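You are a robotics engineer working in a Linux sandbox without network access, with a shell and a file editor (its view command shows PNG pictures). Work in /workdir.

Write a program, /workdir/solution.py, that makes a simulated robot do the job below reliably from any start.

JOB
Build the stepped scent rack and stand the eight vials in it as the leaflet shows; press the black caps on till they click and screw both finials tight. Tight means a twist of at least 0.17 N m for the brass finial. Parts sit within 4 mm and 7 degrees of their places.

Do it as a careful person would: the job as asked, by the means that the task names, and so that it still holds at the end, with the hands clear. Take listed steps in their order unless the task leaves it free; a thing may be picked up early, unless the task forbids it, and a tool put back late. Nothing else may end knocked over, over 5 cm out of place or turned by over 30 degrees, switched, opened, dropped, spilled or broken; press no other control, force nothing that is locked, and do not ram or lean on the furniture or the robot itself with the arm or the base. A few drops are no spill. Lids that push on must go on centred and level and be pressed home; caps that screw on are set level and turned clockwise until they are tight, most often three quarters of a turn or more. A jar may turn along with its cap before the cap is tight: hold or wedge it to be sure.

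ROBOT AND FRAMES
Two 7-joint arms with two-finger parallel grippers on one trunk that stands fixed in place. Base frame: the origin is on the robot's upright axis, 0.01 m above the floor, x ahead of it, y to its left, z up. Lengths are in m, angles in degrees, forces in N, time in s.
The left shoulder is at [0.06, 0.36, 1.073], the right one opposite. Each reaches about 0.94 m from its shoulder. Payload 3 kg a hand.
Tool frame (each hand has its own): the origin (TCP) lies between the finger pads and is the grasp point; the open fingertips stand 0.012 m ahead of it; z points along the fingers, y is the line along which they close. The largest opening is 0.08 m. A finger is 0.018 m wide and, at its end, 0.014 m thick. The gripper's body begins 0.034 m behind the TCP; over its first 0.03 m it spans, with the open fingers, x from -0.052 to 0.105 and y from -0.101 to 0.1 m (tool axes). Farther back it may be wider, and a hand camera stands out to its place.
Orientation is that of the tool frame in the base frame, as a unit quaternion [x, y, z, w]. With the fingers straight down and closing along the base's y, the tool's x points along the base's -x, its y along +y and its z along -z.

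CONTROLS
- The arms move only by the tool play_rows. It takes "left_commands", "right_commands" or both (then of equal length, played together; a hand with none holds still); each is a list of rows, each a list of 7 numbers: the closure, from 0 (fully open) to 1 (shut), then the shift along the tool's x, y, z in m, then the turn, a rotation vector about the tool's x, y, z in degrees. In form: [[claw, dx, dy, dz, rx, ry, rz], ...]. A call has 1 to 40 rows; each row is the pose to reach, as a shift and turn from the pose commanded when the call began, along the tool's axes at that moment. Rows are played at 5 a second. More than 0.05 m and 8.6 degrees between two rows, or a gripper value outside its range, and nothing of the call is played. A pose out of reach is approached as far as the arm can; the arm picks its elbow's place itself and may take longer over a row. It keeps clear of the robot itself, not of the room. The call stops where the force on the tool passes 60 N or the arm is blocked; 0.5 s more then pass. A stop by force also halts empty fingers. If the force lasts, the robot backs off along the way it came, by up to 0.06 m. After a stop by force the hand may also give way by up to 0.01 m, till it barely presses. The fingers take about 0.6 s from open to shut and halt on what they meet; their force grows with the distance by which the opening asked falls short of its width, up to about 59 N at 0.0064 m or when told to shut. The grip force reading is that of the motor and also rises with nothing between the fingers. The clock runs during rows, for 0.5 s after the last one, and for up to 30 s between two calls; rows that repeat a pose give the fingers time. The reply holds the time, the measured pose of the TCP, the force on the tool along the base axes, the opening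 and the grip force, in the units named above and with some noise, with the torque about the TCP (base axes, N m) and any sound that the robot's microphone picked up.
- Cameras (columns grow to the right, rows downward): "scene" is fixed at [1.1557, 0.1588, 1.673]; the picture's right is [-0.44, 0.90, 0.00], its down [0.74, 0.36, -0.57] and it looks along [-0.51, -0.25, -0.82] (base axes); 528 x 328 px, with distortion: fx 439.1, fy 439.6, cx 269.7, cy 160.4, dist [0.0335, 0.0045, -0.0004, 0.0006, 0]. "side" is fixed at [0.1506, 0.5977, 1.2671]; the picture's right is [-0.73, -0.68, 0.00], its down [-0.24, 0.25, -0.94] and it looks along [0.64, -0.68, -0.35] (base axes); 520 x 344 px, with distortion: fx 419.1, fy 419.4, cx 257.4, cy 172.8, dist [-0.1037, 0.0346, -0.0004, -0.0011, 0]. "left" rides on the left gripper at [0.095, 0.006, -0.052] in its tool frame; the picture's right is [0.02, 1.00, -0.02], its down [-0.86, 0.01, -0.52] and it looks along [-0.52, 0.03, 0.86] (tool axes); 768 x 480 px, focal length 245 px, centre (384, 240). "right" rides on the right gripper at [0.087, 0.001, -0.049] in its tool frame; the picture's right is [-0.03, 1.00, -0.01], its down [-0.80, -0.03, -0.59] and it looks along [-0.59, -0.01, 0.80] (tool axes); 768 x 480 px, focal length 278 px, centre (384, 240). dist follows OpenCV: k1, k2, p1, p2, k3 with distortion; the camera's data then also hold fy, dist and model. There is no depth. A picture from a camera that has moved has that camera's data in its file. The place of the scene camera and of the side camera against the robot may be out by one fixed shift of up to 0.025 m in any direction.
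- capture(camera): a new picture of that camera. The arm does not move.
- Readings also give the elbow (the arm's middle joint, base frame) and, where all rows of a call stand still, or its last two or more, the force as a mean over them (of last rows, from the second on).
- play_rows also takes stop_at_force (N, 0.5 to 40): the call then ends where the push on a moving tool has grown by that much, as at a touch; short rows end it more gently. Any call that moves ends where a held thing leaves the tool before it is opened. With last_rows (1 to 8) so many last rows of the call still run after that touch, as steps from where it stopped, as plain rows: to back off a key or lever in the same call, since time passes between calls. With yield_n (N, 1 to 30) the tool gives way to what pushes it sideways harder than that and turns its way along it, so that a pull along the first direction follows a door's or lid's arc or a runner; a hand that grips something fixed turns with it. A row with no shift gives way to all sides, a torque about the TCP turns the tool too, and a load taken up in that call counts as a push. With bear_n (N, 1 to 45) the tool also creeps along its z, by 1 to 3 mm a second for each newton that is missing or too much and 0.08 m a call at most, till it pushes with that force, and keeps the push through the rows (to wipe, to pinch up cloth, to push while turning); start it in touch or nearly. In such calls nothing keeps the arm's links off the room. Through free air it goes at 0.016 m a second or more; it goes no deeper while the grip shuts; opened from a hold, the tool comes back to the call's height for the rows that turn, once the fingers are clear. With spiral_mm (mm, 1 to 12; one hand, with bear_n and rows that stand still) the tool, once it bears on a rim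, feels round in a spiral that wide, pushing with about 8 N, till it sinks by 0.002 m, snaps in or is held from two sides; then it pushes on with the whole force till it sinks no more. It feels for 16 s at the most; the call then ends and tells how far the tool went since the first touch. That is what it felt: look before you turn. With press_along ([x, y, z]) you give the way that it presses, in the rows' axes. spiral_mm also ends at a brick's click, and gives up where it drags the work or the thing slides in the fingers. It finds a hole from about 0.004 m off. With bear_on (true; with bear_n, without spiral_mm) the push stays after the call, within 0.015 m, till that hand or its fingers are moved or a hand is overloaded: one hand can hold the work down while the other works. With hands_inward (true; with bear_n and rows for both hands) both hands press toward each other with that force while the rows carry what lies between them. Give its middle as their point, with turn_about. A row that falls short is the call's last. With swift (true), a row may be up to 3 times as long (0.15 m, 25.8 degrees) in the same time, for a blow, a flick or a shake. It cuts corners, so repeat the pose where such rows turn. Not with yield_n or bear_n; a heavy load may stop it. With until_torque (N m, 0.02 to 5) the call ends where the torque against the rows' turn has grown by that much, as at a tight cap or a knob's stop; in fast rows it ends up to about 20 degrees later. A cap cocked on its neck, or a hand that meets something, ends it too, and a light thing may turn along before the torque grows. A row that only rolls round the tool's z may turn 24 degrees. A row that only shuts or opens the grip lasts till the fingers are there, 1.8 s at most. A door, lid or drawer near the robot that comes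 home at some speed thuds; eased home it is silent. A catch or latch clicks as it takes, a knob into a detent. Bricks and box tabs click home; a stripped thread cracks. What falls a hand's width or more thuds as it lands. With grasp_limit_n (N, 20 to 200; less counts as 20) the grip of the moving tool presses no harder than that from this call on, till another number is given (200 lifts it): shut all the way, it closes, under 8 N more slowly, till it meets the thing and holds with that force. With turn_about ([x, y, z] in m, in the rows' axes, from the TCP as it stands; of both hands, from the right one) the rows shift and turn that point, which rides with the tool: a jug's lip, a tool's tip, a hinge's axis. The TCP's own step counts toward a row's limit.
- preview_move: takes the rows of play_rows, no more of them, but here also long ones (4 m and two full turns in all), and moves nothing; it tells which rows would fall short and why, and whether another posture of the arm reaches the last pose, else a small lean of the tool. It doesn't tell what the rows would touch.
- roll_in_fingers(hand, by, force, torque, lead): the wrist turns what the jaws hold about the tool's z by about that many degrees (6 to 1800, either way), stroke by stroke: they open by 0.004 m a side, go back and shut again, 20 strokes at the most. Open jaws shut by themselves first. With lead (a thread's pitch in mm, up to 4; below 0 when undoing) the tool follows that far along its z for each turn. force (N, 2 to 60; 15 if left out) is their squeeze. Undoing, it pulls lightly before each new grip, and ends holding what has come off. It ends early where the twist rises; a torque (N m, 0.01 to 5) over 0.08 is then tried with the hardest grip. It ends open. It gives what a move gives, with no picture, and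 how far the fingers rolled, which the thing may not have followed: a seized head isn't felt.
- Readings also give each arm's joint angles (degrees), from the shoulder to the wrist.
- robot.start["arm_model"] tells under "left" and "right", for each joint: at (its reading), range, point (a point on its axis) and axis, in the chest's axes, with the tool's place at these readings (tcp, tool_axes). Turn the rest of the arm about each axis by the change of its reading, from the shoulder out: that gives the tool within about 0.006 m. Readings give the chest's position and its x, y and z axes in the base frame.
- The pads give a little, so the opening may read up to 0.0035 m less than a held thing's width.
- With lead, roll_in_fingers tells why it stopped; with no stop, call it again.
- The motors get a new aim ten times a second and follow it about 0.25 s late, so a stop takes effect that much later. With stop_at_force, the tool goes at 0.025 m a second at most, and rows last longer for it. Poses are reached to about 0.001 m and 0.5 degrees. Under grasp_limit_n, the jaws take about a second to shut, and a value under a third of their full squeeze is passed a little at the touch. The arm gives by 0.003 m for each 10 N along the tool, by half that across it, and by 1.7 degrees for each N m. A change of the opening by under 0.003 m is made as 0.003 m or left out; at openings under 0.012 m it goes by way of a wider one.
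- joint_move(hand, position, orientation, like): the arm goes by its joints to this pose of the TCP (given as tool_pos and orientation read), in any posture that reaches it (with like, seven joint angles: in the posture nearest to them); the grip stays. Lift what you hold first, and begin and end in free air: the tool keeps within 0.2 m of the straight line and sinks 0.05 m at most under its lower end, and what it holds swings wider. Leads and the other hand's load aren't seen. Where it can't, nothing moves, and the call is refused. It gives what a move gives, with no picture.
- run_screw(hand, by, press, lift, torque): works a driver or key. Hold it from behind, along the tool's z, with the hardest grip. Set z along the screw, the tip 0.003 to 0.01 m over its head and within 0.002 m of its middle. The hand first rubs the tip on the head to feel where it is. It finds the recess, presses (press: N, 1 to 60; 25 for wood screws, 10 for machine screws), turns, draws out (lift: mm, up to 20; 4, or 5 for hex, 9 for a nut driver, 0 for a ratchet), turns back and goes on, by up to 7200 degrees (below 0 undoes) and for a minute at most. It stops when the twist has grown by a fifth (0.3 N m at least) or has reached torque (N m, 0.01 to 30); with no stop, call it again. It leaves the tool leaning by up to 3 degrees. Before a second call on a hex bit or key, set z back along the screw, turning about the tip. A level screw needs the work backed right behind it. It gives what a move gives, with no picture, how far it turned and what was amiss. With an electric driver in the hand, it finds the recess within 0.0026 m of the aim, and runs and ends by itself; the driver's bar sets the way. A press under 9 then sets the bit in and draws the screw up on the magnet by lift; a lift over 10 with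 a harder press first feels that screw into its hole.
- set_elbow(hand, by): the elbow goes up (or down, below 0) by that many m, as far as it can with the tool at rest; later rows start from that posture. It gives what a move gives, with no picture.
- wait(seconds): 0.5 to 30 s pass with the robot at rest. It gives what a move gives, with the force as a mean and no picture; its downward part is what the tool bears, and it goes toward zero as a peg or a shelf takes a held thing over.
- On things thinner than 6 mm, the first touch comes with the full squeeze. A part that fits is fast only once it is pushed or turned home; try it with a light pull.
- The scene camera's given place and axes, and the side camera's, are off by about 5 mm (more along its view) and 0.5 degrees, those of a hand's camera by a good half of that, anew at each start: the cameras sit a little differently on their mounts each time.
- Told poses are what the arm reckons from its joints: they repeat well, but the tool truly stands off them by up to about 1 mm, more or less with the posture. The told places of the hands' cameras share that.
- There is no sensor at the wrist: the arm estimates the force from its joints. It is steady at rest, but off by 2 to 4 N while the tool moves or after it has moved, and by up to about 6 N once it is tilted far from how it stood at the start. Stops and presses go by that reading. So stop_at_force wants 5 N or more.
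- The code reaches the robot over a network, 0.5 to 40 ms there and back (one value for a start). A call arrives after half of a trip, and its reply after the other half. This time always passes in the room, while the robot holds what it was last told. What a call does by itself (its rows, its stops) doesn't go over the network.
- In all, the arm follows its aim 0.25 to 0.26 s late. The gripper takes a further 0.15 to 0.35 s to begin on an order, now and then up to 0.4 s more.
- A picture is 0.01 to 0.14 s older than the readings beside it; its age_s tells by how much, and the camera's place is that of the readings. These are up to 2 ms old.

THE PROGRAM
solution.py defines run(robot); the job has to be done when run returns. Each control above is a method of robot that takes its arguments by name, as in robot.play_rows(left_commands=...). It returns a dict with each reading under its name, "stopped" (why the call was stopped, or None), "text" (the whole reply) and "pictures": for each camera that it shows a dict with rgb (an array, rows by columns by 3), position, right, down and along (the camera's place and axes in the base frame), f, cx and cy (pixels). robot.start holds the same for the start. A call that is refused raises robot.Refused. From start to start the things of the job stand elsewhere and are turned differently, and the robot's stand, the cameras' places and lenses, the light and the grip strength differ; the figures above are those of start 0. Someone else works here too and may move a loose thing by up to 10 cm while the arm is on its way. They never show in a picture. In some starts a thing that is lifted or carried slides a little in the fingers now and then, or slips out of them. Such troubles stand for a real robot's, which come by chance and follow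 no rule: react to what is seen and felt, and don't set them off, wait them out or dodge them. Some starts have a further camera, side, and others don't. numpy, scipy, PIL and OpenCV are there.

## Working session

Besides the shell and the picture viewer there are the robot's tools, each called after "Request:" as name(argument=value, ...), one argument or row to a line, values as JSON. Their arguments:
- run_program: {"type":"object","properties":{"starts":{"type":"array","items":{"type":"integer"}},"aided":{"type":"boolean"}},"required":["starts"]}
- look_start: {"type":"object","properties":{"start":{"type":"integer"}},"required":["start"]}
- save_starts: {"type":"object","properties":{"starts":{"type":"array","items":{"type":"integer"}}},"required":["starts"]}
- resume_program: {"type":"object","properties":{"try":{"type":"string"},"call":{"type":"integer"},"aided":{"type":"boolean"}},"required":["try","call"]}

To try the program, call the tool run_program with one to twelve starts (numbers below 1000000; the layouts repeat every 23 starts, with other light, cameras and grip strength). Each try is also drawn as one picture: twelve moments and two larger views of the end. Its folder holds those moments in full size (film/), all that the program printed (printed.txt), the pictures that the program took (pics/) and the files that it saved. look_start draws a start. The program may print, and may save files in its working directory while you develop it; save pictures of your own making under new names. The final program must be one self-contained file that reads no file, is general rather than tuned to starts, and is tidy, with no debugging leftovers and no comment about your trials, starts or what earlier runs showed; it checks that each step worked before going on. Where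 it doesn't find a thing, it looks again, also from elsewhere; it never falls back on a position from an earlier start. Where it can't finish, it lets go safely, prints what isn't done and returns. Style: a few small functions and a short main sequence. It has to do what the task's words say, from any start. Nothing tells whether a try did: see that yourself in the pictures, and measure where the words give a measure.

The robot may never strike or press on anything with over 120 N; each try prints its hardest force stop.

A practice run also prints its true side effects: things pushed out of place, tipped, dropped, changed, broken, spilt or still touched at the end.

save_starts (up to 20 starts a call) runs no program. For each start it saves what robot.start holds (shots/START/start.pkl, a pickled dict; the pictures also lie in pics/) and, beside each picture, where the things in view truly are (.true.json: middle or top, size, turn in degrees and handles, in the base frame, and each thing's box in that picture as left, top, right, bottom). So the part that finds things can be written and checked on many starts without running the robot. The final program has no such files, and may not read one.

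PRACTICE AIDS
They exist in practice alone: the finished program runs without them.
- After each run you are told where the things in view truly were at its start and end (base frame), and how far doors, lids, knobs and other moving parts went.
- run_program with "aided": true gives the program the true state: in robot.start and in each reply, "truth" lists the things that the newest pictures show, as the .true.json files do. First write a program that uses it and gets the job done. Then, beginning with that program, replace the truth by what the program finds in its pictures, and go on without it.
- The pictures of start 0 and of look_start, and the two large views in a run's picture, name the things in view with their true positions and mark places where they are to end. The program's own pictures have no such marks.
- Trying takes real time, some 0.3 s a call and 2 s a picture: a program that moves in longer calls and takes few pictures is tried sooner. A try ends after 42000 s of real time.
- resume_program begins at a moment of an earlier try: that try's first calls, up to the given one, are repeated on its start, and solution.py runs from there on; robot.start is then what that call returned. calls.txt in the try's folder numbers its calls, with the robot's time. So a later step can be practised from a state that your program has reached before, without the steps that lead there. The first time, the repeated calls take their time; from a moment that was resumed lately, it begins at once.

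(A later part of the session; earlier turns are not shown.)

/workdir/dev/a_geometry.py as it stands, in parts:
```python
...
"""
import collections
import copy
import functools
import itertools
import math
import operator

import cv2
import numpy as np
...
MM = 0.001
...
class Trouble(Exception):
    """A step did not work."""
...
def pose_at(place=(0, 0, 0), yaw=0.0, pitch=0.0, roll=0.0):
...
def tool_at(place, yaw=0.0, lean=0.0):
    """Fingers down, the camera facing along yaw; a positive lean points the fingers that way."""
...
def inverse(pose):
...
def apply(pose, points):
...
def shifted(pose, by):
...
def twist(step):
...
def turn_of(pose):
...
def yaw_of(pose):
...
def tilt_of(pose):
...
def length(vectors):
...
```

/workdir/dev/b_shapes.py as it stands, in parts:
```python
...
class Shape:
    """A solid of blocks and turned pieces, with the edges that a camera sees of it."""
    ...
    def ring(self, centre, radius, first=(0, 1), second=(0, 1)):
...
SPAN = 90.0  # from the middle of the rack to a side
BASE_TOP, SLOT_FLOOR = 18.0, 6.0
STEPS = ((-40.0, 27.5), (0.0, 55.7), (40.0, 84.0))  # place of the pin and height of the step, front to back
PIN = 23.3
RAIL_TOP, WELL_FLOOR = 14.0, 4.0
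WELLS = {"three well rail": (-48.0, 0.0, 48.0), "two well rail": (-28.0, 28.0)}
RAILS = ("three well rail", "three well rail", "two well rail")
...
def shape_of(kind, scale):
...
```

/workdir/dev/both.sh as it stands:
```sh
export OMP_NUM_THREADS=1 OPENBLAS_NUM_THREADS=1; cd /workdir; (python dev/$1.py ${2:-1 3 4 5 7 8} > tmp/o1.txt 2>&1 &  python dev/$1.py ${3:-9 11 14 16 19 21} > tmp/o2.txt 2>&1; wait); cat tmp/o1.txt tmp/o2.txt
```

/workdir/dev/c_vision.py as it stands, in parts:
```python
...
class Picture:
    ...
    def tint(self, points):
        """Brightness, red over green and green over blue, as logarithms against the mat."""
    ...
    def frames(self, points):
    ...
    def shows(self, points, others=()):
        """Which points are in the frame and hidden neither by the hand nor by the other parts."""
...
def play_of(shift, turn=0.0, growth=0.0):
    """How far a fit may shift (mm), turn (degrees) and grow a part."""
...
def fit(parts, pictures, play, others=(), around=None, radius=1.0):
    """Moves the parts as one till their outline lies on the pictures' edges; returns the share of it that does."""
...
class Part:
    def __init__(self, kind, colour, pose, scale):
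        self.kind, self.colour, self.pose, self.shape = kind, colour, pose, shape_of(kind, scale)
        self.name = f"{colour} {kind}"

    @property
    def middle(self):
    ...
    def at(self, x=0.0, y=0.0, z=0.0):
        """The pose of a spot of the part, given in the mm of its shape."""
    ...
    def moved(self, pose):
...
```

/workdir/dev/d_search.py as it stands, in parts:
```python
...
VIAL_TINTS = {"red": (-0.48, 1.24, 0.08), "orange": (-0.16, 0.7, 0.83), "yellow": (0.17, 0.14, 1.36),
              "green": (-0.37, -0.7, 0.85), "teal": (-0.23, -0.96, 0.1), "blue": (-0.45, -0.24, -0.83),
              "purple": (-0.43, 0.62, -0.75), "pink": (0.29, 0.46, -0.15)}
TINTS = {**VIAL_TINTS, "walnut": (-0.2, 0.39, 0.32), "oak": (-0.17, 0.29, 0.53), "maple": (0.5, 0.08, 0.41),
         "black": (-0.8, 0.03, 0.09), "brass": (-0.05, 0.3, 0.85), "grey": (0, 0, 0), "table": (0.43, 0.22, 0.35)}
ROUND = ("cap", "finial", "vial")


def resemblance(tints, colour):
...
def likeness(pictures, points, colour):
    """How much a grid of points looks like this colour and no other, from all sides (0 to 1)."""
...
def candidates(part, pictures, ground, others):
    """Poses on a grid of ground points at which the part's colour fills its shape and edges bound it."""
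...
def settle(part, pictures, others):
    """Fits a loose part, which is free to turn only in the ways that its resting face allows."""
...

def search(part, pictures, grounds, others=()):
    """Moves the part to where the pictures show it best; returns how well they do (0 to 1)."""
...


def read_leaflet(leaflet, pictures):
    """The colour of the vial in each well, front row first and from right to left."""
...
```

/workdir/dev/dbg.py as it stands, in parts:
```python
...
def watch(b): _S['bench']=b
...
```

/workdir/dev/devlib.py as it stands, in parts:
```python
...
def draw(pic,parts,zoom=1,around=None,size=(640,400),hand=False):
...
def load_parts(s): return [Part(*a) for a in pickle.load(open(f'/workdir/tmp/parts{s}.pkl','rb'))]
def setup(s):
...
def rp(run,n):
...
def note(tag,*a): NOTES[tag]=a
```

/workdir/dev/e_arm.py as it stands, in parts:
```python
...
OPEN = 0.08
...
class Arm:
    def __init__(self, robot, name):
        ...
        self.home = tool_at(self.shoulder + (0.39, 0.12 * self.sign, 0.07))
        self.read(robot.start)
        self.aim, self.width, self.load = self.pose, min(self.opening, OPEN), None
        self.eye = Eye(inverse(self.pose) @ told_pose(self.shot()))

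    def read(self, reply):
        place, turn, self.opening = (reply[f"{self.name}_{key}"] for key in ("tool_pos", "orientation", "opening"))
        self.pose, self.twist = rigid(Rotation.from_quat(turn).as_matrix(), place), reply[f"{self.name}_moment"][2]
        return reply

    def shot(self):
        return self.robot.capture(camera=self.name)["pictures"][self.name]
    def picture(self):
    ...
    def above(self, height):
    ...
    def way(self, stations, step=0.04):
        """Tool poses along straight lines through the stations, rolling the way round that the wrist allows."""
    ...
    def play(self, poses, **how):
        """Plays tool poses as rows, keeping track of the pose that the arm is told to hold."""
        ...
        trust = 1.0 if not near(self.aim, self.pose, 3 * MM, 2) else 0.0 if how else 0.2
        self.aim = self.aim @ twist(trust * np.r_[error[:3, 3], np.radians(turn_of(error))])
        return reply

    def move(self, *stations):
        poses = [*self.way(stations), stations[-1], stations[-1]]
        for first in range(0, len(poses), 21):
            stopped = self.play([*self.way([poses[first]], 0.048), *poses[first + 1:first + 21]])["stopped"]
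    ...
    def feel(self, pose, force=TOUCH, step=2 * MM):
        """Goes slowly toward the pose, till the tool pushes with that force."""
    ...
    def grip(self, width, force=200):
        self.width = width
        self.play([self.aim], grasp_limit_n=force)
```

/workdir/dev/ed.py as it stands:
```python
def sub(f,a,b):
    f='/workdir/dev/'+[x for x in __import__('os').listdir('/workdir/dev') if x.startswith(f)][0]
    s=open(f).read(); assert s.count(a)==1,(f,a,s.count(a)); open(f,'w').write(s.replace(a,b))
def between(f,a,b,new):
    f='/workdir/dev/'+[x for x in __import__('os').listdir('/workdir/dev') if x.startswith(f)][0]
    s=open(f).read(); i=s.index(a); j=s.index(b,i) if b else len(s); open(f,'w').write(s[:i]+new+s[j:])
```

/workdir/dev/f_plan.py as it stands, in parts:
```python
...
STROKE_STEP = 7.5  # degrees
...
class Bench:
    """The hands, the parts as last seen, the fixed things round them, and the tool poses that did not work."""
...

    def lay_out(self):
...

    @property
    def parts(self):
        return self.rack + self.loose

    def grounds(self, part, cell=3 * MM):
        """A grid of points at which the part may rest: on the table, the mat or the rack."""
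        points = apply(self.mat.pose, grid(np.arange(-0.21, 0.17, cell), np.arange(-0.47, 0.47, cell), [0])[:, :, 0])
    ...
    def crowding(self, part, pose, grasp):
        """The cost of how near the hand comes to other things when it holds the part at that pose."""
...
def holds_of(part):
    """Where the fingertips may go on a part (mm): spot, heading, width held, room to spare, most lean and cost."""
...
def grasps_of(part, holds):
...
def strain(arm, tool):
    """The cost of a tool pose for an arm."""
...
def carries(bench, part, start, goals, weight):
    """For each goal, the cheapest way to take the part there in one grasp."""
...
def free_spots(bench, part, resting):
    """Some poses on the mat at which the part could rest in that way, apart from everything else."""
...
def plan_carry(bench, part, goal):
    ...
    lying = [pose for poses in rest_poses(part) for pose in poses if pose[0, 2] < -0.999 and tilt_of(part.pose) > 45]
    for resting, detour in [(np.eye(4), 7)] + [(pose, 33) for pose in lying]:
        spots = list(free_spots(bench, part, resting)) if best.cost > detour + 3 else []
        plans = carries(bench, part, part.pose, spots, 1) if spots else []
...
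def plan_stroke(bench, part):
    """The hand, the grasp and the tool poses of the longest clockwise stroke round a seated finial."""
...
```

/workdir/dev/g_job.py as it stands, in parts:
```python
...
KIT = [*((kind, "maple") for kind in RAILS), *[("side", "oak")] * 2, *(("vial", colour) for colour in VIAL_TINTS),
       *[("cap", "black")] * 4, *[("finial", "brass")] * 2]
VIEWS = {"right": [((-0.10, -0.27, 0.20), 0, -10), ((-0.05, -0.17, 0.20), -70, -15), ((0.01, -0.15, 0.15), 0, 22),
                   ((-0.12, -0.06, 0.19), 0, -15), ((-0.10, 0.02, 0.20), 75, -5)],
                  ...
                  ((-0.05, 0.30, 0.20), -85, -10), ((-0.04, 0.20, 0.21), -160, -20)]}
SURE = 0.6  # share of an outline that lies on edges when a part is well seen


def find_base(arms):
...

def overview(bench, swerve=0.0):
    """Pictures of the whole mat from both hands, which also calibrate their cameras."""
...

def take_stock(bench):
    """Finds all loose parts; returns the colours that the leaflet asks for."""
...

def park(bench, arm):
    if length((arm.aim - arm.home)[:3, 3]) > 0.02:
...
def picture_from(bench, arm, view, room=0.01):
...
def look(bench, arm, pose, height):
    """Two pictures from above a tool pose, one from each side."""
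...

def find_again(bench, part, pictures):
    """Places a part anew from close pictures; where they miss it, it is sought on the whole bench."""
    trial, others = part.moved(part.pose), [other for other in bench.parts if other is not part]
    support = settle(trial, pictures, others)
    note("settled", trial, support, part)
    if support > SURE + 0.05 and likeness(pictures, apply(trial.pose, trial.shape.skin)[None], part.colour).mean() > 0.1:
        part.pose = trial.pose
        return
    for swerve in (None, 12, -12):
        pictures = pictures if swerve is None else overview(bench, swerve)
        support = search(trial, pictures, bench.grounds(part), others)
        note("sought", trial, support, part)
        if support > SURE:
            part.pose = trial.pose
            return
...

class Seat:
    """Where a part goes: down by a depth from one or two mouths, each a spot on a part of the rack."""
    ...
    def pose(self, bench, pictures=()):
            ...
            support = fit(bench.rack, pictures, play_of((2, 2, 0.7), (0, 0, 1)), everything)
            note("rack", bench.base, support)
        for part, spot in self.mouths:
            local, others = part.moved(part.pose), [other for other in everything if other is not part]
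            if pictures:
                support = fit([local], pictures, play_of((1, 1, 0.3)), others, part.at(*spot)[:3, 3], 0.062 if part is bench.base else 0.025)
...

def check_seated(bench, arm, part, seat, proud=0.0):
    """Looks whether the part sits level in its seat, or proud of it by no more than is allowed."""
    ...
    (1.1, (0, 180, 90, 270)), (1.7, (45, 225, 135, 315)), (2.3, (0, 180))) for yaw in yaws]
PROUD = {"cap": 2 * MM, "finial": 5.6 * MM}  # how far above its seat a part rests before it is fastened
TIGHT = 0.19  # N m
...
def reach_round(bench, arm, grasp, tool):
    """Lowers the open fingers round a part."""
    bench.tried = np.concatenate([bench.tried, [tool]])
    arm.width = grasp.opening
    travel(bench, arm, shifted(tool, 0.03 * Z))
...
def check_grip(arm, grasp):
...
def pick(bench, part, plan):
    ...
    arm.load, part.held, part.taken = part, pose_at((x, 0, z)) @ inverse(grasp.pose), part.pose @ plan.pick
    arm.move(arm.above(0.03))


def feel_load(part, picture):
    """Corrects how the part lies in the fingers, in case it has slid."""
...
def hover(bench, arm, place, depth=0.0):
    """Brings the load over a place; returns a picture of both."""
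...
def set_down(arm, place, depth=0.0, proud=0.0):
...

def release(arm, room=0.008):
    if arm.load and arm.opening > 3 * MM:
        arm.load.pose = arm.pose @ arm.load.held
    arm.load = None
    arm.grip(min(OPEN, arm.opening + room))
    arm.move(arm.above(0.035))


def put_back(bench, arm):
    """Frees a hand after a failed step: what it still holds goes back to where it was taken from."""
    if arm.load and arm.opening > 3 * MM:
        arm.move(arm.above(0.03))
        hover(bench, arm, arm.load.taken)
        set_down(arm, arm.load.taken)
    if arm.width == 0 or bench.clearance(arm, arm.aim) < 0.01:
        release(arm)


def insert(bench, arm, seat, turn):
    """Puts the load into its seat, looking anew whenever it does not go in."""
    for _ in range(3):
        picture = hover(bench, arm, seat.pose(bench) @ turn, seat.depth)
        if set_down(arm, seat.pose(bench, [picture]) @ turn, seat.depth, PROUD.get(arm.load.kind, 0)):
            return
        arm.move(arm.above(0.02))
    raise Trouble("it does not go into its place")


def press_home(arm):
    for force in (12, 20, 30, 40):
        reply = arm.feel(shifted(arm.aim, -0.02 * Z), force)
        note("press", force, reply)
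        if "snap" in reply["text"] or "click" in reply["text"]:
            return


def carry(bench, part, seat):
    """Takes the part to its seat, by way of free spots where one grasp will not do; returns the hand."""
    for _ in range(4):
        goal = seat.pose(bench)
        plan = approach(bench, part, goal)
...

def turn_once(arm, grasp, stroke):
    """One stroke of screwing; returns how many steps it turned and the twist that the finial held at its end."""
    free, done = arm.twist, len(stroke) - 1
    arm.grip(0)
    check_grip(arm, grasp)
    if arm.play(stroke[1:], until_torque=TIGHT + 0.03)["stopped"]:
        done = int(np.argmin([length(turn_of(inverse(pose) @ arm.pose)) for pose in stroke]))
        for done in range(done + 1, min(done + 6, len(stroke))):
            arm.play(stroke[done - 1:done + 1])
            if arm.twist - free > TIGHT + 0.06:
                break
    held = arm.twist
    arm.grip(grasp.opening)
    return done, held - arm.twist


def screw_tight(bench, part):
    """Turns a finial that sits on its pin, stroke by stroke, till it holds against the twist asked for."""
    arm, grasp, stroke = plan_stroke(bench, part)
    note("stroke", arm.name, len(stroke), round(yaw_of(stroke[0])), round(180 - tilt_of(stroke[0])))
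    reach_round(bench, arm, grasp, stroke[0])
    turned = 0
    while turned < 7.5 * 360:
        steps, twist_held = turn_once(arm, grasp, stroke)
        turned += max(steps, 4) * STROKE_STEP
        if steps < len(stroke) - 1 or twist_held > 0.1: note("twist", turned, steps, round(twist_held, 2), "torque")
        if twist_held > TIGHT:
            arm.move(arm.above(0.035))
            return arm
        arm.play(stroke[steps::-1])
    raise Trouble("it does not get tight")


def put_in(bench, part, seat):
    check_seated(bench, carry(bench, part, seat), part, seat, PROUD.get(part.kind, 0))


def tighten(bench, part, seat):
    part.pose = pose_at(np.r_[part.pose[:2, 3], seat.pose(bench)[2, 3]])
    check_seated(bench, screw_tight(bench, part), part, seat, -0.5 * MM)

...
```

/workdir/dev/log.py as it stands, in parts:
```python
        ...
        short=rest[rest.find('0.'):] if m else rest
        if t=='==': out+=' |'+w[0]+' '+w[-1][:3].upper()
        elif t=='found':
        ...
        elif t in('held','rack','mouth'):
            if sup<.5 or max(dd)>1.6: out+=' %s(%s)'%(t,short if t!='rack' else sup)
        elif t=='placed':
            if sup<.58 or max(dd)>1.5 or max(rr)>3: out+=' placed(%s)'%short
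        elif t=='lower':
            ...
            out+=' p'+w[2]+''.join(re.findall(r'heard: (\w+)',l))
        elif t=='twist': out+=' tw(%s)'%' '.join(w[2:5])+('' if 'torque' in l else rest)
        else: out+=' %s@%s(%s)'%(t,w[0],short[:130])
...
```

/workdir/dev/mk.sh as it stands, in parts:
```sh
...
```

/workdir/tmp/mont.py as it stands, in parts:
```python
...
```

```bash
cd /workdir; cat > dev/t26.py <<'E'
exec(open('/workdir/dev/devlib.py').read())
ims=[]
for s,i in ((1,-2),(9,-2),(9,6)):
    R,L,T,P,base,sc,mat,g=setup(s); parts=load_parts(s); q=parts[i]; print(apply(inverse(base.pose),q.middle))
    P=sorted([p for p in P if p.shows(np.array([q.middle]))[0]],key=lambda p:length(p.pose[:3,3]-q.middle))[:4]
    for p in (P*4)[:4]: ims.append(draw(p,[q],(14 if i<0 else 7)*length(p.pose[:3,3]-q.middle),q.middle,(300,220)))
mont(ims,4,'/workdir/tmp/v1.png')
E
python dev/t26.py; bash dev/both.sh t17 "5 3" "9 16"
```

```text
[-0.1516  0.0715  0.0131]
[-0.1619 -0.1189  0.0024]
[0.1007 0.2355 0.0037]
5  sid: FAIL L* 17[w19 -173/0>7/0] L 7[w19 7/25>7/25] thr: r R 7[w31 10/25>7/25] cap: r l r L 5[w24 15/12>-23/12] two: R* 23[w38 5/6>7/6] R 16[w38 7/40>7/40] fin: R 11[w32 15/32>22/32] S(r 12 59/48 0s) L 7[w32 0/25>-23/25] S(l 14 29/48 0s) via: L* 19[w31 -0/0>-23/0] R 12[w31 37/32>22/32] L 11[w31 -15/32>-23/32] L* 13[w31 -15/0>-23/0] R 6[w27 37/18>22/18] R 8[w27 30/25>7/25] L 5[w27 -15/18>-8/18] L 9[w20 -15/25>-23/25] l l 75s
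3  sid: r l thr: r r cap: r l r r two: r fin: r S(r 26 151/0 0s) R* 36[w34 5/20>1/20] R* 22[w34 1/42>16/48] r S(r 19 91/25 0s) via: R 6[w22 45/18>16/18] l r r l r l l 39s
9  sid: R 8[w70 -85/0>90/0] r thr: r r cap: r r r r two: r fin: r S(r 26 143/0 0s) R* 38[w30 -17/11>0/0] R* 21[w33 0/42>15/48] r S(r 26 150/0 0s) via: R* 75[w28 0/23>-180/20] R* 21[w32 0/42>15/48] r r r r r r r r 34s
16  sid: L* 14[w20 0/0>-175/0] r L* 14[w20 5/0>-175/0] L 5[w20 5/18>5/18] thr: r r cap: r l r l two: R 10[w40 0/32>5/32] fin: R 5[w34 15/18>20/18] S(r 14 65/40 0s) L 7[w34 -45/25>-25/25] S(l 14 27/40 0s) via: R 8[w33 75/25>20/25] L 12[w21 -30/32>-25/32] L* 11[w33 -120/0>-25/0] r L 7[w33 -15/25>-10/25] l r l l 46s
```

View /workdir/tmp/v1.png

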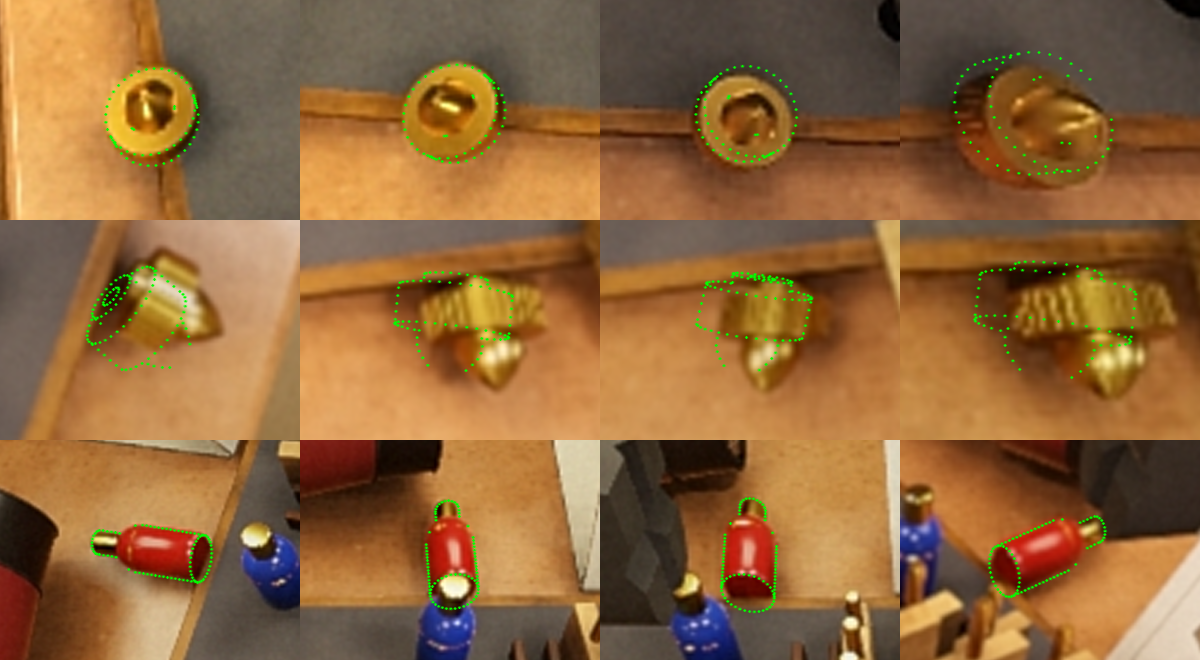

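```bash
cd /workdir; python - <<'E'
import sys; sys.path.insert(0,'dev')
from ed import *
between('d_','def search(','def read_leaflet(','''def confirm(part, pictures, others):
    """Fits a part where it is thought to be; returns how well its outline and colour are seen there (0 to 1)."""
    support = settle(part, pictures, others)
    return support * (likeness(pictures, apply(part.pose, part.shape.skin)[None], part.colour).mean() > 0.06)


def search(part, pictures, grounds, others=()):
    """Moves the part to where the pictures show it best; returns how well they do (0 to 1)."""
    others = [other for other in others if other is not part]
    found = sorted((each for ground in grounds for each in candidates(part, pictures, ground, others)), key=first_of)
    trials = [(merit, part.moved(pose)) for merit, pose in found[-10:] if merit >= 0.6 * found[-1][0]]
    fits = [(confirm(trial, pictures, others) * (merit > 0.1), merit, trial) for merit, trial in trials]
    note("fits", fits[::-1])
    support, _, best = max(fits, key=lambda each: each[0] + each[1])
    if 0 < support < SURE and part.kind != "base":  # it may lean on something
        for step in np.random.default_rng(0).normal(size=(50, 7)) * play_of(4.0, 30 if part.kind in ROUND else 10):
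            trial = best.moved(pose_at(best.middle) @ twist(step) @ shifted(best.pose, -best.middle))
            support, best = max((support, best), (confirm(trial, pictures, others), trial), key=first_of)
    part.pose, part.shape = best.pose, best.shape
    return support


''')
sub('d_','''ROUND = ("cap", "finial", "vial")
''','''ROUND = ("cap", "finial", "vial")
SURE = 0.62  # share of an outline that lies on edges when a part is well seen
''')
sub('g_','''SURE = 0.6  # share of an outline that lies on edges when a part is well seen
''','')
sub('d_','"brass": (-0.05, 0.3, 0.85)','"brass": (-0.05, 0.28, 1.0)')
E
cat > dev/t27.py <<'E'
exec(open('/workdir/dev/devlib.py').read())
for run in sys.argv[1:]:
    line=run
    for kind in ('side','rail','cap','finial','vial'):
        v=[];w=[]
        for l in open(f'/workdir/runs/{run}/printed.txt'):
            x=l.split()
            if len(x)>2 and x[1]=='settled' and kind in x:
                n=int(x[0].split('/')[1]); P=[rp(run,n-1),rp(run,n)]; after=rp(run,n+1)
                q=[q for q,o in zip(after.parts,P[1].parts) if abs(q.pose-o.pose).max()>0]
                if not q: continue
                q=q[0]; pts=apply(q.pose,q.shape.skin)[None]; v.append(likeness(P,pts,q.colour).mean())
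                if kind=='vial': w.append(max(likeness(P,pts,c).mean() for c in VIAL_TINTS if c!=q.colour))
        line+=' %s %s'%(kind,' '.join('%.0f'%(a*100) for a in v))
    print(line,'other',' '.join('%.0f'%(a*100) for a in w))
E
bash dev/both.sh t27 "019_start2 019_start6" "019_start12 019_start19"; bash dev/both.sh t9 "1 3 7 11" "9 14 16 5"
cat > dev/t26.py <<'E'
exec(open('/workdir/dev/t17.py').read().split('for s in map')[0])
s=5;P=load_parts(s)[:-1]; rb=Rb(s); B=Bench([Arm(rb,'right'),Arm(rb,'left')],P[0],P[1:]); b=B.base
print(b.pose[:3,3],yaw_of(b.pose))
for p in P[4:]: print(p.kind[:3],(apply(inverse(b.pose),p.middle)[:2]/b.shape.size).round(),round(yaw_of(p.pose)),end=';')
for part in P[4:6]:
    o=[]
    for g in grasps_of(part,holds_of(part)):
        for a in B.arms:
            c=strain(a,part.pose@g.pose)
            if c<99: o.append((round(c+B.crowding(part,part.pose,g),1),round(c,1),a.name[0],round(g.opening*1000),round(yaw_of(part.pose@g.pose)),round(180-tilt_of(g.pose))))
    print('\n',sorted(o)[:6])
    print([(apply(inverse(b.pose),s[:3,3])[:2]/MM).round().tolist() for s in free_spots(B,part,np.eye(4))])
E
python dev/t26.py
```

```text
019_start2 side 15 17 rail 26 27 24 cap 48 35 48 26 finial  vial 27 31 27 19 24 26 23 27 other 8 4 7 16 9 5 3 15
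019_start6 side 19 17 rail 29 29 30 cap 36 44 48 21 finial 23 21 vial 29 26 21 24 23 14 25 22 other 3 5 3 7 6 13 9 11
019_start12 side 22 20 rail 34 36 33 cap 39 44 48 29 finial 29 31 25 vial 30 20 31 27 33 29 30 29 other 6 8 3 3 3 4 3 10
019_start19 side 24 22 rail 32 28 33 cap 35 41 49 27 finial 26 24 vial 28 33 27 27 32 24 28 29 other 7 7 10 10 7 4 4 12
1  67 68 67 63 67 78 77 76 66 74 72 77 72 72 65 62 66 65 52(finial tilt 0 e0) 42s
3  79 1:82 80 68 65 71 72 78 70 64 74 76 76 79 75 73 66 77 65(finial tilt 130 e0) 30s
7  77 79 75 68 71 72 79 73 72 75 73 73 73 74 79 72 4:82 69 69(finial tilt 25 e0) 27s
11  74 68 72 55 2:57 64 68 67 67 66 63 62 66 69 67 65 62 74 63 43s
9  78 78 76 65 73 62(vial tilt 87 e0) 71 77 72 72 74 72 75 79 76 80 78 80 7:60(finial tilt 88 e0) 33s
14  70 66 72 64 65 73 72 73 72 73 69 69 65 76 76 73 77 70 67(finial tilt 26 e0) 30s
16  60 3:67 61 56 5:57 63 62 68 68 67 66 60 76 75 70 66 1:70 66 62 64s
5  72 66 70 65 66 78 74 81 75 79 76 74 68 77 79 73 70 74 63 36s
[ 0.8556 -0.0081  0.836 ] 6.989824707736259
sid [-16. 188.] -175;sid [ -3. 161.] -173;via [-47. 288.] 0;via [ 30. 358.] 0;via [-81. 312.] 0;via [-132.  220.] 0;via [-119.  353.] 0;via [-15. 312.] 0;via [-142.  293.] 0;via [ 72. 264.] 0;cap [-121.  105.] 0;cap [-171.  120.] 0;cap [-133.   40.] 0;cap [-172.  -47.] 0;fin [-151.  152.] 0;fin [-173. -221.] -59;
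 [(np.float64(0.3), 0.2, 'l', 67, -85, 0), (np.float64(0.3), 0.3, 'l', 67, -85, 6), (np.float64(0.6), 0.2, 'l', 12, 5, 6), (np.float64(0.7), 0.7, 'l', 67, -85, 12), (np.float64(0.9), 0.1, 'l', 12, 5, 0), (np.float64(1.0), 0.4, 'l', 67, -85, 6)]
[[-116.0, -124.0], [-46.0, 124.0], [-23.0, 216.0]]

 [(np.float64(0.5), 0.5, 'l', 67, -83, 0), (np.float64(0.6), 0.4, 'l', 67, -83, 6), (np.float64(1.0), 1.0, 'l', 67, -83, 6), (np.float64(1.9), 0.3, 'l', 12, 7, 0), (np.float64(2.0), 0.2, 'l', 12, 7, 6), (np.float64(2.9), 0.7, 'l', 67, -83, 12)]
[[-116.0, -124.0], [-23.0, 124.0], [-23.0, 216.0]]
```

```bash
cd /workdir; python - <<'E'
import sys; sys.path.insert(0,'dev')
from ed import *
sub('f_','''    for resting, detour in [(np.eye(4), 7)] + [(pose, 33) for pose in lying]:
''','''    across = [pose_at(yaw=yaw) for yaw in (-90, 90) if part.kind not in ROUND]
    for resting, detour in [(np.eye(4), 7), *((pose, 20) for pose in across), *((pose, 33) for pose in lying)]:
''')
sub('d_','mean() > 0.06)','mean() > 0.07)')
between('d_','def read_leaflet(',None,'''def name_colours(tints, names):
    """Shares out colour names among as many tints; returns them in the tints' order, and the worst misfit."""
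    seen, known = (each - each.mean(0) for each in (np.array(tints), np.array([TINTS[name] for name in names])))
    misfit = length((seen[:, None] * known.std() / seen.std() - known) * (0.8, 1, 1))
    order = linear_sum_assignment(misfit ** 2)
    return [names[index] for index in order[1]], misfit[order].max()


def sort_colours(vials, pictures, parts):
    """Names the vials by how they compare with each other."""
    tints = []
    for vial in vials:
        body, others = np.array([vial.at(z=z)[:3, 3] for z in range(6, 28, 3)]), [part for part in parts if part is not vial]
        seen = np.concatenate([picture.tint(body[None])[0, picture.shows(body, others)] for picture in pictures])
        tints.append(np.median(seen, 0) if len(seen) else TINTS[vial.colour])
    colours, misfit = name_colours(tints, [vial.colour for vial in vials])
    if misfit > 0.5 or colours != [vial.colour for vial in vials]: note("COLOURS", misfit, colours)
    for vial, colour in zip(vials, colours):
        vial.colour = colour


def read_leaflet(leaflet, picture):
    """The colour of the vial in each well, front row first and from right to left."""
    if fit([leaflet], [picture], play_of(4.0, 1.0)) < 0.45:
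        raise Trouble("the leaflet's view from above is not seen")
    circle = Shape(1 / MM).ring((0, 0, 0), 9.0).creases[:, 0]
    rings = np.array([circle + (x, y, 0) for (x, _), kind in zip(STEPS, RAILS) for y in WELLS[kind]])
    printed = np.median(picture.tint(apply(leaflet.pose, rings * leaflet.shape.size)), 1)
    colours, misfit = name_colours(printed, list(VIAL_TINTS))
    note("leaflet", round(misfit, 2))
    if misfit > 0.8:
        raise Trouble("the leaflet's colours are not clear")
    return colours


''')
sub('c_','''        self.name = f"{colour} {kind}"

''','''
    @property
    def name(self):
        return f"{self.colour} {self.kind}"

''')
E
cat > dev/t28.py <<'E'
exec(open('/workdir/dev/devlib.py').read())
_nc=name_colours
def name_colours(t,n):
    seen, known = (each - each.mean(0) for each in (np.array(t), np.array([TINTS[name] for name in n])))
    m = length((seen[:, None] * known.std() / seen.std() - known) * (0.8, 1, 1))**2
    o=linear_sum_assignment(m)[1]; m=m[:,o]; d=np.diag(m); sw=m+m.T-d[:,None]-d+np.eye(len(n))*9; i,j=np.unravel_index(sw.argmin(),sw.shape)
    print('mis %.2f swap %.2f %s/%s'%(d.max()**.5,sw.min(),n[o[i]],n[o[j]]),end=' | '); return _nc(t,n)
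for s in map(int,sys.argv[1:]):
    R,L,T,P,base,sc,mat,g=setup(s); B=Bench([],base,[]); parts=load_parts(s)[:-1]
    V=[p for p in parts if p.kind=='vial']; sort_colours(V,P,parts)
    t=[k['name'].split()[0] for k in T if 'vial' in k['name']]; t=t[2::-1]+t[5:2:-1]+t[:5:-1]
    best=max(R,key=lambda p:p.frames(B.leaflet.pose[:3,3])/length((p.pose-B.leaflet.pose)[:3,3]))
    print(s,[v.colour for v in V]==list(VIAL_TINTS),read_leaflet(B.leaflet,best)==t)
E
bash dev/both.sh t28; python dev/t17.py 5 | cut -c1-250
```

```text
mis 0.35 swap 1.27 orange/yellow | mis 0.45 swap 1.21 orange/red | 1 True True
mis 0.23 swap 1.11 green/teal | mis 0.32 swap 1.05 teal/green | 3 True True
mis 0.20 swap 0.93 orange/yellow | mis 0.44 swap 1.03 purple/blue | 4 True True
mis 0.21 swap 1.06 orange/yellow | mis 0.42 swap 1.05 blue/purple | 5 True True
mis 0.12 swap 1.28 green/teal | mis 0.45 swap 0.99 purple/blue | 7 True True
mis 0.22 swap 1.09 purple/pink | mis 0.72 swap 0.83 purple/blue | 8 True True
mis 0.35 swap 0.99 orange/yellow | mis 0.59 swap 0.76 blue/purple | 9 True True
mis 0.25 swap 1.24 purple/pink | mis 0.51 swap 1.13 purple/blue | 11 True True
mis 0.29 swap 1.32 blue/purple | mis 0.53 swap 0.87 purple/blue | 14 True True
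mis 0.27 swap 1.01 orange/yellow | mis 0.56 swap 0.65 orange/red | 16 True True
mis 0.18 swap 1.34 orange/yellow | mis 0.48 swap 1.11 teal/green | 19 True True
mis 0.15 swap 1.11 orange/yellow | mis 0.49 swap 1.10 purple/blue | 21 True True
5  sid: L* 33[w12 5/6>-83/6] R 8[w19 97/25>7/25] L* 17[w19 -173/0>7/0] L 7[w19 7/25>7/25] thr: r R 7[w31 10/25>7/25] cap: r l r L 5[w24 15/12>-23/12] two: R* 23[w38 5/6>7/6] R 16[w38 7/40>7/40] fin: R 11[w32 16/32>22/32] S(r 12 59/48 0s) L 7[w32 0/25
```

```bash
cd /workdir; python - <<'E'
import sys; sys.path.insert(0,'dev')
from ed import *
sub('d_','if misfit > 0.8:','if misfit > 1.0:')
sub('e_','''        self.read(robot.start)
''','''        self.joints, self.heard = list(robot.start[f"{name}_joint angles"]), ""
        self.read(robot.start)
''')
sub('e_','''reply[f"{self.name}_moment"][2]
''','''reply[f"{self.name}_moment"][2]
        self.heard += str(reply.get("heard", ""))
        if "heard" in reply and "snap" not in str(reply["heard"]): note("HEARD", reply["heard"])
''')
sub('e_','''np.radians(turn_of(error))])
        return reply
''','''np.radians(turn_of(error))])
        if self.load and (self.opening < 3 * MM or "left the tool" in reply["text"]):
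            self.load = None
            raise Trouble("it slipped out of the fingers")
        return reply
''')
sub('e_','''        self.play([self.aim], grasp_limit_n=force)
''','''        self.play([self.aim], grasp_limit_n=force)

    def unwind(self):
        """Brings the parked arm into the posture that it had at the start."""
        turn = Rotation.from_matrix(self.home[:3, :3]).as_quat().tolist()
        with contextlib.suppress(self.robot.Refused):
            self.read(self.robot.joint_move(hand=self.name, position=self.home[:3, 3].tolist(), orientation=turn, like=self.joints))
            self.aim = self.pose
''')
sub('a_','import collections\n','import collections\nimport contextlib\n')
sub('g_','def overview(bench, swerve=0.0):','def overview(bench, swerve):')
between('g_','def take_stock(','def park(','''def take_stock(bench, swerve=0):
    """Finds the rack and all loose parts: where they were last seen, or else anywhere on the bench."""
    pictures, base = overview(bench, swerve), bench.base
    if len(bench.rack) > 1:
        for _ in range(2):
            support = fit(bench.rack, pictures, play_of((12, 12, 1), (0, 0, 6)), bench.parts)
        note("rack", base, support)
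    elif settle(base, pictures, ()) < 0.5:
        note("BASE", base, search(base, pictures, bench.grounds(base, 6 * MM)))
    if not swerve:
        bench.lay_out()
    lost = [part for part in bench.loose if not part.pose[2, 3] or confirm(part, pictures, bench.parts) < 0.55]
    for part in lost:
        part.pose = NOWHERE
    for part in lost:
        support = search(part, pictures, bench.grounds(part), bench.parts)
        note("found", part, support)
    vials = [part for part in bench.loose if part.kind == "vial"]
    if len(vials) > 4:
        sort_colours(vials, pictures, bench.parts)


def learn_order(bench):
    """Looks at the leaflet from near by, and from other sides if need be."""
    for yaw, lean in ((0, 22), (-20, 28), (20, 16)):
        with contextlib.suppress(Trouble):
            view = bench.mat.pose @ tool_at((0.01, -0.15, 0.15), yaw, lean)
            return read_leaflet(copy.copy(bench.leaflet), picture_from(bench, bench.arms[0], view))
    raise Trouble("the leaflet cannot be read")


''')
sub('g_','''VIEWS = {''','''NOWHERE = np.eye(4)
VIEWS = {''')
between('g_','def find_again(','class Seat:','''def find_again(bench, part, pictures):
    """Places a part anew from close pictures."""
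    before=part.moved(part.pose)
    support = confirm(part, pictures, bench.parts)
    note("settled", part, support, before)
    if support < SURE + 0.03:
        support = search(part, pictures, bench.grounds(part), bench.parts)
        note("sought", part, support, before)
    if support < SURE - 0.04:
        part.pose = NOWHERE
        raise Trouble("it is not seen")


''')
sub('g_','''            note("rack", bench.base, support)
''','''            note("rack", bench.base, support)
            if support < 0.35:
                raise Trouble("the rack is not where it was")
''')
between('g_','def check_seated(','# -----','''def sits(part, goal, proud):
    """Whether the part is level in its place, or proud of it by no more than is allowed."""
    x, y, z = part.middle - part.moved(goal).middle
    return math.hypot(x, y) < 3 * MM and -4 * MM < z < proud + 2 * MM and tilt_of(part.pose) < 6


def check_seated(bench, arm, part, seat, proud=0.0):
    pictures = look(bench, arm, arm.aim, 0.02)
    goal = seat.pose(bench, pictures)
    support = settle(part, pictures, bench.parts)
    note("placed", part, support, part.moved(goal))
    if support < 0.45 or not sits(part, goal, proud):
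        raise Trouble("it does not sit in its place")


''')
sub('g_','"finial": 5.6 * MM','"finial": 6.4 * MM')
sub('g_','''    bench.tried = np.concatenate([bench.tried, [tool]])
''','')
sub('g_','''    arm.move(arm.above(0.03))


def feel_load''','''    arm.heard = ""
    arm.move(arm.above(0.03))


def feel_load''')
between('g_','def release(','def carry(','''def release(arm, room=0.008):
    if arm.load:
        arm.load.pose, arm.load = arm.pose @ arm.load.held, None
    arm.grip(min(OPEN, arm.opening + room))
    arm.move(arm.above(0.035))


def free_hands(bench):
    """Parks the hands after a failed step; what they still hold goes back to where it was taken from."""
    for arm in bench.arms:
        if arm.load:
            with contextlib.suppress(Trouble):
                arm.move(arm.above(0.03))
                hover(bench, arm, arm.load.taken)
                set_down(arm, arm.load.taken)
        with contextlib.suppress(Trouble):
            if arm.width == 0:
                release(arm)
            park(bench, arm)
        arm.unwind()


def insert(bench, arm, seat, turn):
    """Puts the load into its seat, looking anew whenever it does not go in."""
    for leeway in (0, 0.7 * MM, 1.4 * MM):
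        picture = hover(bench, arm, seat.pose(bench) @ turn, seat.depth)
        if set_down(arm, seat.pose(bench, [picture]) @ turn, seat.depth, PROUD.get(arm.load.kind, 0) + leeway):
            return
        arm.move(arm.above(0.02))
    raise Trouble("it does not go into its place")


def clicked(arm):
    return "snap" in arm.heard or "click" in arm.heard


def press_home(arm):
    """Presses the cap in the fingers down, harder and harder, till it clicks."""
    for force in (12, 20, 30, 40):
        if not clicked(arm):
            reply = arm.feel(shifted(arm.aim, -0.02 * Z), force)
            note("press", force, reply)
    if not clicked(arm):
        note("NOCLICK", arm.play([shifted(arm.aim, -k * MM * Z) for k in (0, 0)])["text"])


''')
between('g_','def turn_once(',None,'''def turn_once(arm, grasp, stroke):
    """One stroke of screwing; returns how many steps it turned and the twist that the finial held at its end."""
    free, done = arm.twist, len(stroke) - 1
    arm.grip(0)
    check_grip(arm, grasp)
    if arm.play(stroke[1:], until_torque=TIGHT + 0.03)["stopped"]:
        done = int(np.argmin([length(turn_of(inverse(pose) @ arm.pose)) for pose in stroke]))
        for done in range(done + 1, min(done + 6, len(stroke))):
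            arm.play(stroke[done - 1:done + 1])
            if arm.twist - free > TIGHT + 0.06:
                break
    held = arm.twist
    arm.grip(grasp.opening)
    return done, held - arm.twist


def screw_tight(bench, part):
    """Turns a finial that sits on its pin, stroke by stroke, till it holds against the twist asked for."""
    arm, grasp, stroke = plan_stroke(bench, part)
    note("stroke", arm.name, len(stroke), round(yaw_of(stroke[0])), round(180 - tilt_of(stroke[0])))
    reach_round(bench, arm, grasp, stroke[0])
    turned, before = 0, 0
    while turned < 8.5 * 360:
        steps, held = turn_once(arm, grasp, stroke)
        turned += max(steps, 4) * STROKE_STEP
        if steps < len(stroke) - 1 or held > 0.1: note("twist", turned, steps, round(held, 2), "torque")
        if held > TIGHT + 0.11 or min(held, before) > TIGHT:
            arm.move(arm.above(0.035))
            return arm
        arm.play(stroke[steps::-1])
        before = held
    raise Trouble("it does not get tight")


# ---------------------------------------------------------------- the job

def put_in(bench, part, seat):
    proud = PROUD.get(part.kind, 0) * (part.kind != "cap")
    if part.kind == "cap" or not sits(part, seat.pose(bench), proud):
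        arm = carry(bench, part, seat)
        if not (part.kind == "cap" and clicked(arm)):
            check_seated(bench, arm, part, seat, proud)


def tighten(bench, part, seat):
    put_in(bench, part, seat)
    seen, part.pose = part.pose, pose_at(np.r_[part.pose[:2, 3], seat.pose(bench)[2, 3]])
    check_seated(bench, screw_tight(bench, part), part, seat, -0.5 * MM)


def persist(step, bench, part, seat):
    """Does a step; where it fails, frees the hands, looks over the whole bench and tries another way."""
    for swerve in (0, 12, -12, 20, -6):
        try:
            if swerve:
                take_stock(bench, swerve)
            return step(bench, part, seat)
        except Trouble as trouble:
            why = f"{part.name}: {trouble}"
            note("TROUBLE", why)
            bench.failed += bench.planned
            free_hands(bench)
    raise Trouble(why)


def mount(bench, kind, seat, colour=None):
    """Fits the handiest loose part of that kind into the seat."""
    choice = [part for part in bench.loose if part.kind == kind and colour in (None, part.colour)]
    part = min(choice, key=lambda part: carries(bench, part, part.pose, [seat.pose(bench)], 2)[0].cost)
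    note("==", part.name)
    persist(tighten if kind == "finial" else put_in, bench, part, seat)
    part.pose = seat.pose(bench)
    bench.loose.remove(part)
    bench.rack.append(part)
    return part


def build(bench, colours):
    sides = [mount(bench, "side", Seat(BASE_TOP - SLOT_FLOOR, (bench.base, (0, y, BASE_TOP)))) for y in (-SPAN, SPAN)]
    pins = [[(side, (x, 0, top + PIN)) for side in sides] for x, top in STEPS]
    rails = [mount(bench, RAILS[step], Seat(PIN, *pins[step])) for step in (0, 1)]
    for pin in pins[0] + pins[1]:
        mount(bench, "cap", Seat(PIN - RAIL_TOP, pin))
    rails.append(mount(bench, RAILS[2], Seat(PIN, *pins[2])))
    for pin in pins[2]:
        mount(bench, "finial", Seat(PIN - RAIL_TOP, pin))
    wells = [(rail, (0, y, RAIL_TOP)) for rail in rails for y in WELLS[rail.kind]]
    for well, colour in sorted(zip(wells, colours), key=lambda each: -rails.index(each[0][0])):
        mount(bench, "vial", Seat(RAIL_TOP - WELL_FLOOR, well), colour)


def run(robot):
    try:
        arms = [Arm(robot, "right"), Arm(robot, "left")]
        base = find_base(arms)
        bench = Bench(arms, base, [Part(kind, colour, NOWHERE, base.shape.scale) for kind, colour in KIT])
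        watch(bench)
        take_stock(bench)
        build(bench, learn_order(bench))
        for arm in arms:
            park(bench, arm)
        note("DONE")
    except Trouble as trouble:
        print(f"Not done: {trouble}. That step and those after it are left undone.")
''')
sub('g_','''        part.pose = NOWHERE
    for part in lost:
''','''        part.pose, part.shape = NOWHERE, shape_of(part.kind, base.shape.scale)
    for part in lost:
''')
E
bash dev/mk.sh
```

```text
(no output)
```

```bash
cd /workdir; python - <<'E'
import sys; sys.path.insert(0,'dev')
from ed import *
sub('e_','''        self.heard += str(reply.get("heard", ""))
        if "heard" in reply and "snap" not in str(reply["heard"]): note("HEARD", reply["heard"])
''','''        self.clicked |= bool(re.search("heard.*(snap|click)", reply["text"]))
        if re.search("heard: (?!snap)", reply["text"]): note("HEARD", reply)
''')
sub('e_','self.joints, self.heard = list(robot.start[f"{name}_joint angles"]), ""','self.joints, self.clicked = list(robot.start[f"{name}_joint angles"]), False')
sub('a_','import operator\n','import operator\nimport re\n')
sub('g_','''    arm.heard = ""
    arm.move(arm.above(0.03))
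''','''    arm.move(arm.above(0.03))
    arm.clicked = False
''')
between('g_','def clicked(','def carry(','''def press_home(arm):
    """Presses the cap in the fingers down, harder and harder, till it clicks."""
    for force in (12, 20, 30, 40, 40):
        if not arm.clicked:
            reply = arm.feel(shifted(arm.aim, -0.02 * Z), force)
            note("press", force, reply)
    if not arm.clicked:
        raise Trouble("it does not click")


''')
between('g_','def put_in(','def persist(','''def put_in(bench, part, seat):
    arm = carry(bench, part, seat)
    if part.kind != "cap":  # a cap is checked by its click
        check_seated(bench, arm, part, seat, PROUD.get(part.kind, 0))


def tighten(bench, part, seat):
    check_seated(bench, screw_tight(bench, part), copy.copy(part), seat, -0.5 * MM)


''')
between('g_','def sits(','# -----','''def check_seated(bench, arm, part, seat, proud):
    """Looks whether the part sits level in its seat, or proud of it by no more than is allowed."""
    pictures = look(bench, arm, arm.aim, 0.02)
    goal = seat.pose(bench, pictures)
    support = settle(part, pictures, bench.parts)
    note("placed", part, support, part.moved(goal))
    x, y, z = part.middle - part.moved(goal).middle
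    if support < 0.45 or math.hypot(x, y) > 3 * MM or z > proud + 2 * MM or tilt_of(part.pose) > 6:
        raise Trouble("it does not sit in its place")
    part.pose = shifted(goal, (x, y, 0)) if part.kind == "finial" else goal


''')
sub('g_','screw_tight(bench, part), copy.copy(part), seat','screw_tight(bench, part), part, seat')
sub('g_','''    persist(tighten if kind == "finial" else put_in, bench, part, seat)
    part.pose = seat.pose(bench)
    bench.loose.remove(part)
    bench.rack.append(part)
''','''    persist(put_in, bench, part, seat)
    bench.loose.remove(part)
    bench.rack.append(part)
    if kind == "finial":
        persist(tighten, bench, part, seat)
    part.pose = seat.pose(bench)
''')
sub('log','''if sup<.5 or max(dd)>1.6''','''if 0<sup<.5 or max(dd)>1.6''')
sub('log','''if sup<.58 or max(dd)>1.5 or max(rr)>3''','''if sup<.58 or max(dd[:2])>1.5 or (dd[2]>1.5 and not('finial' in l and 4<dd[2]<7)) or max(rr)>3''')
sub('log','''        elif t=='twist': out+=''','''        elif t=='twist' and float(w[4])<.13: out+='.'
        elif t=='leaflet': out+=' lf'+w[2]
        elif t=='twist': out+=''')
sub('log',"""out+=' p'+w[2]+''.join(re.findall(r'heard: (\\w+)',l))""","""out+=' p'+w[2] if 'snap' in l else ''""")
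sub('log',"out+=' |'+w[0]+' '+w[-1][:3].upper()","out+='|'+w[-1][0].upper()+(w[0] if w[-1]!='vial' else '')")
E
bash dev/mk.sh
```

```text
(no output)
```

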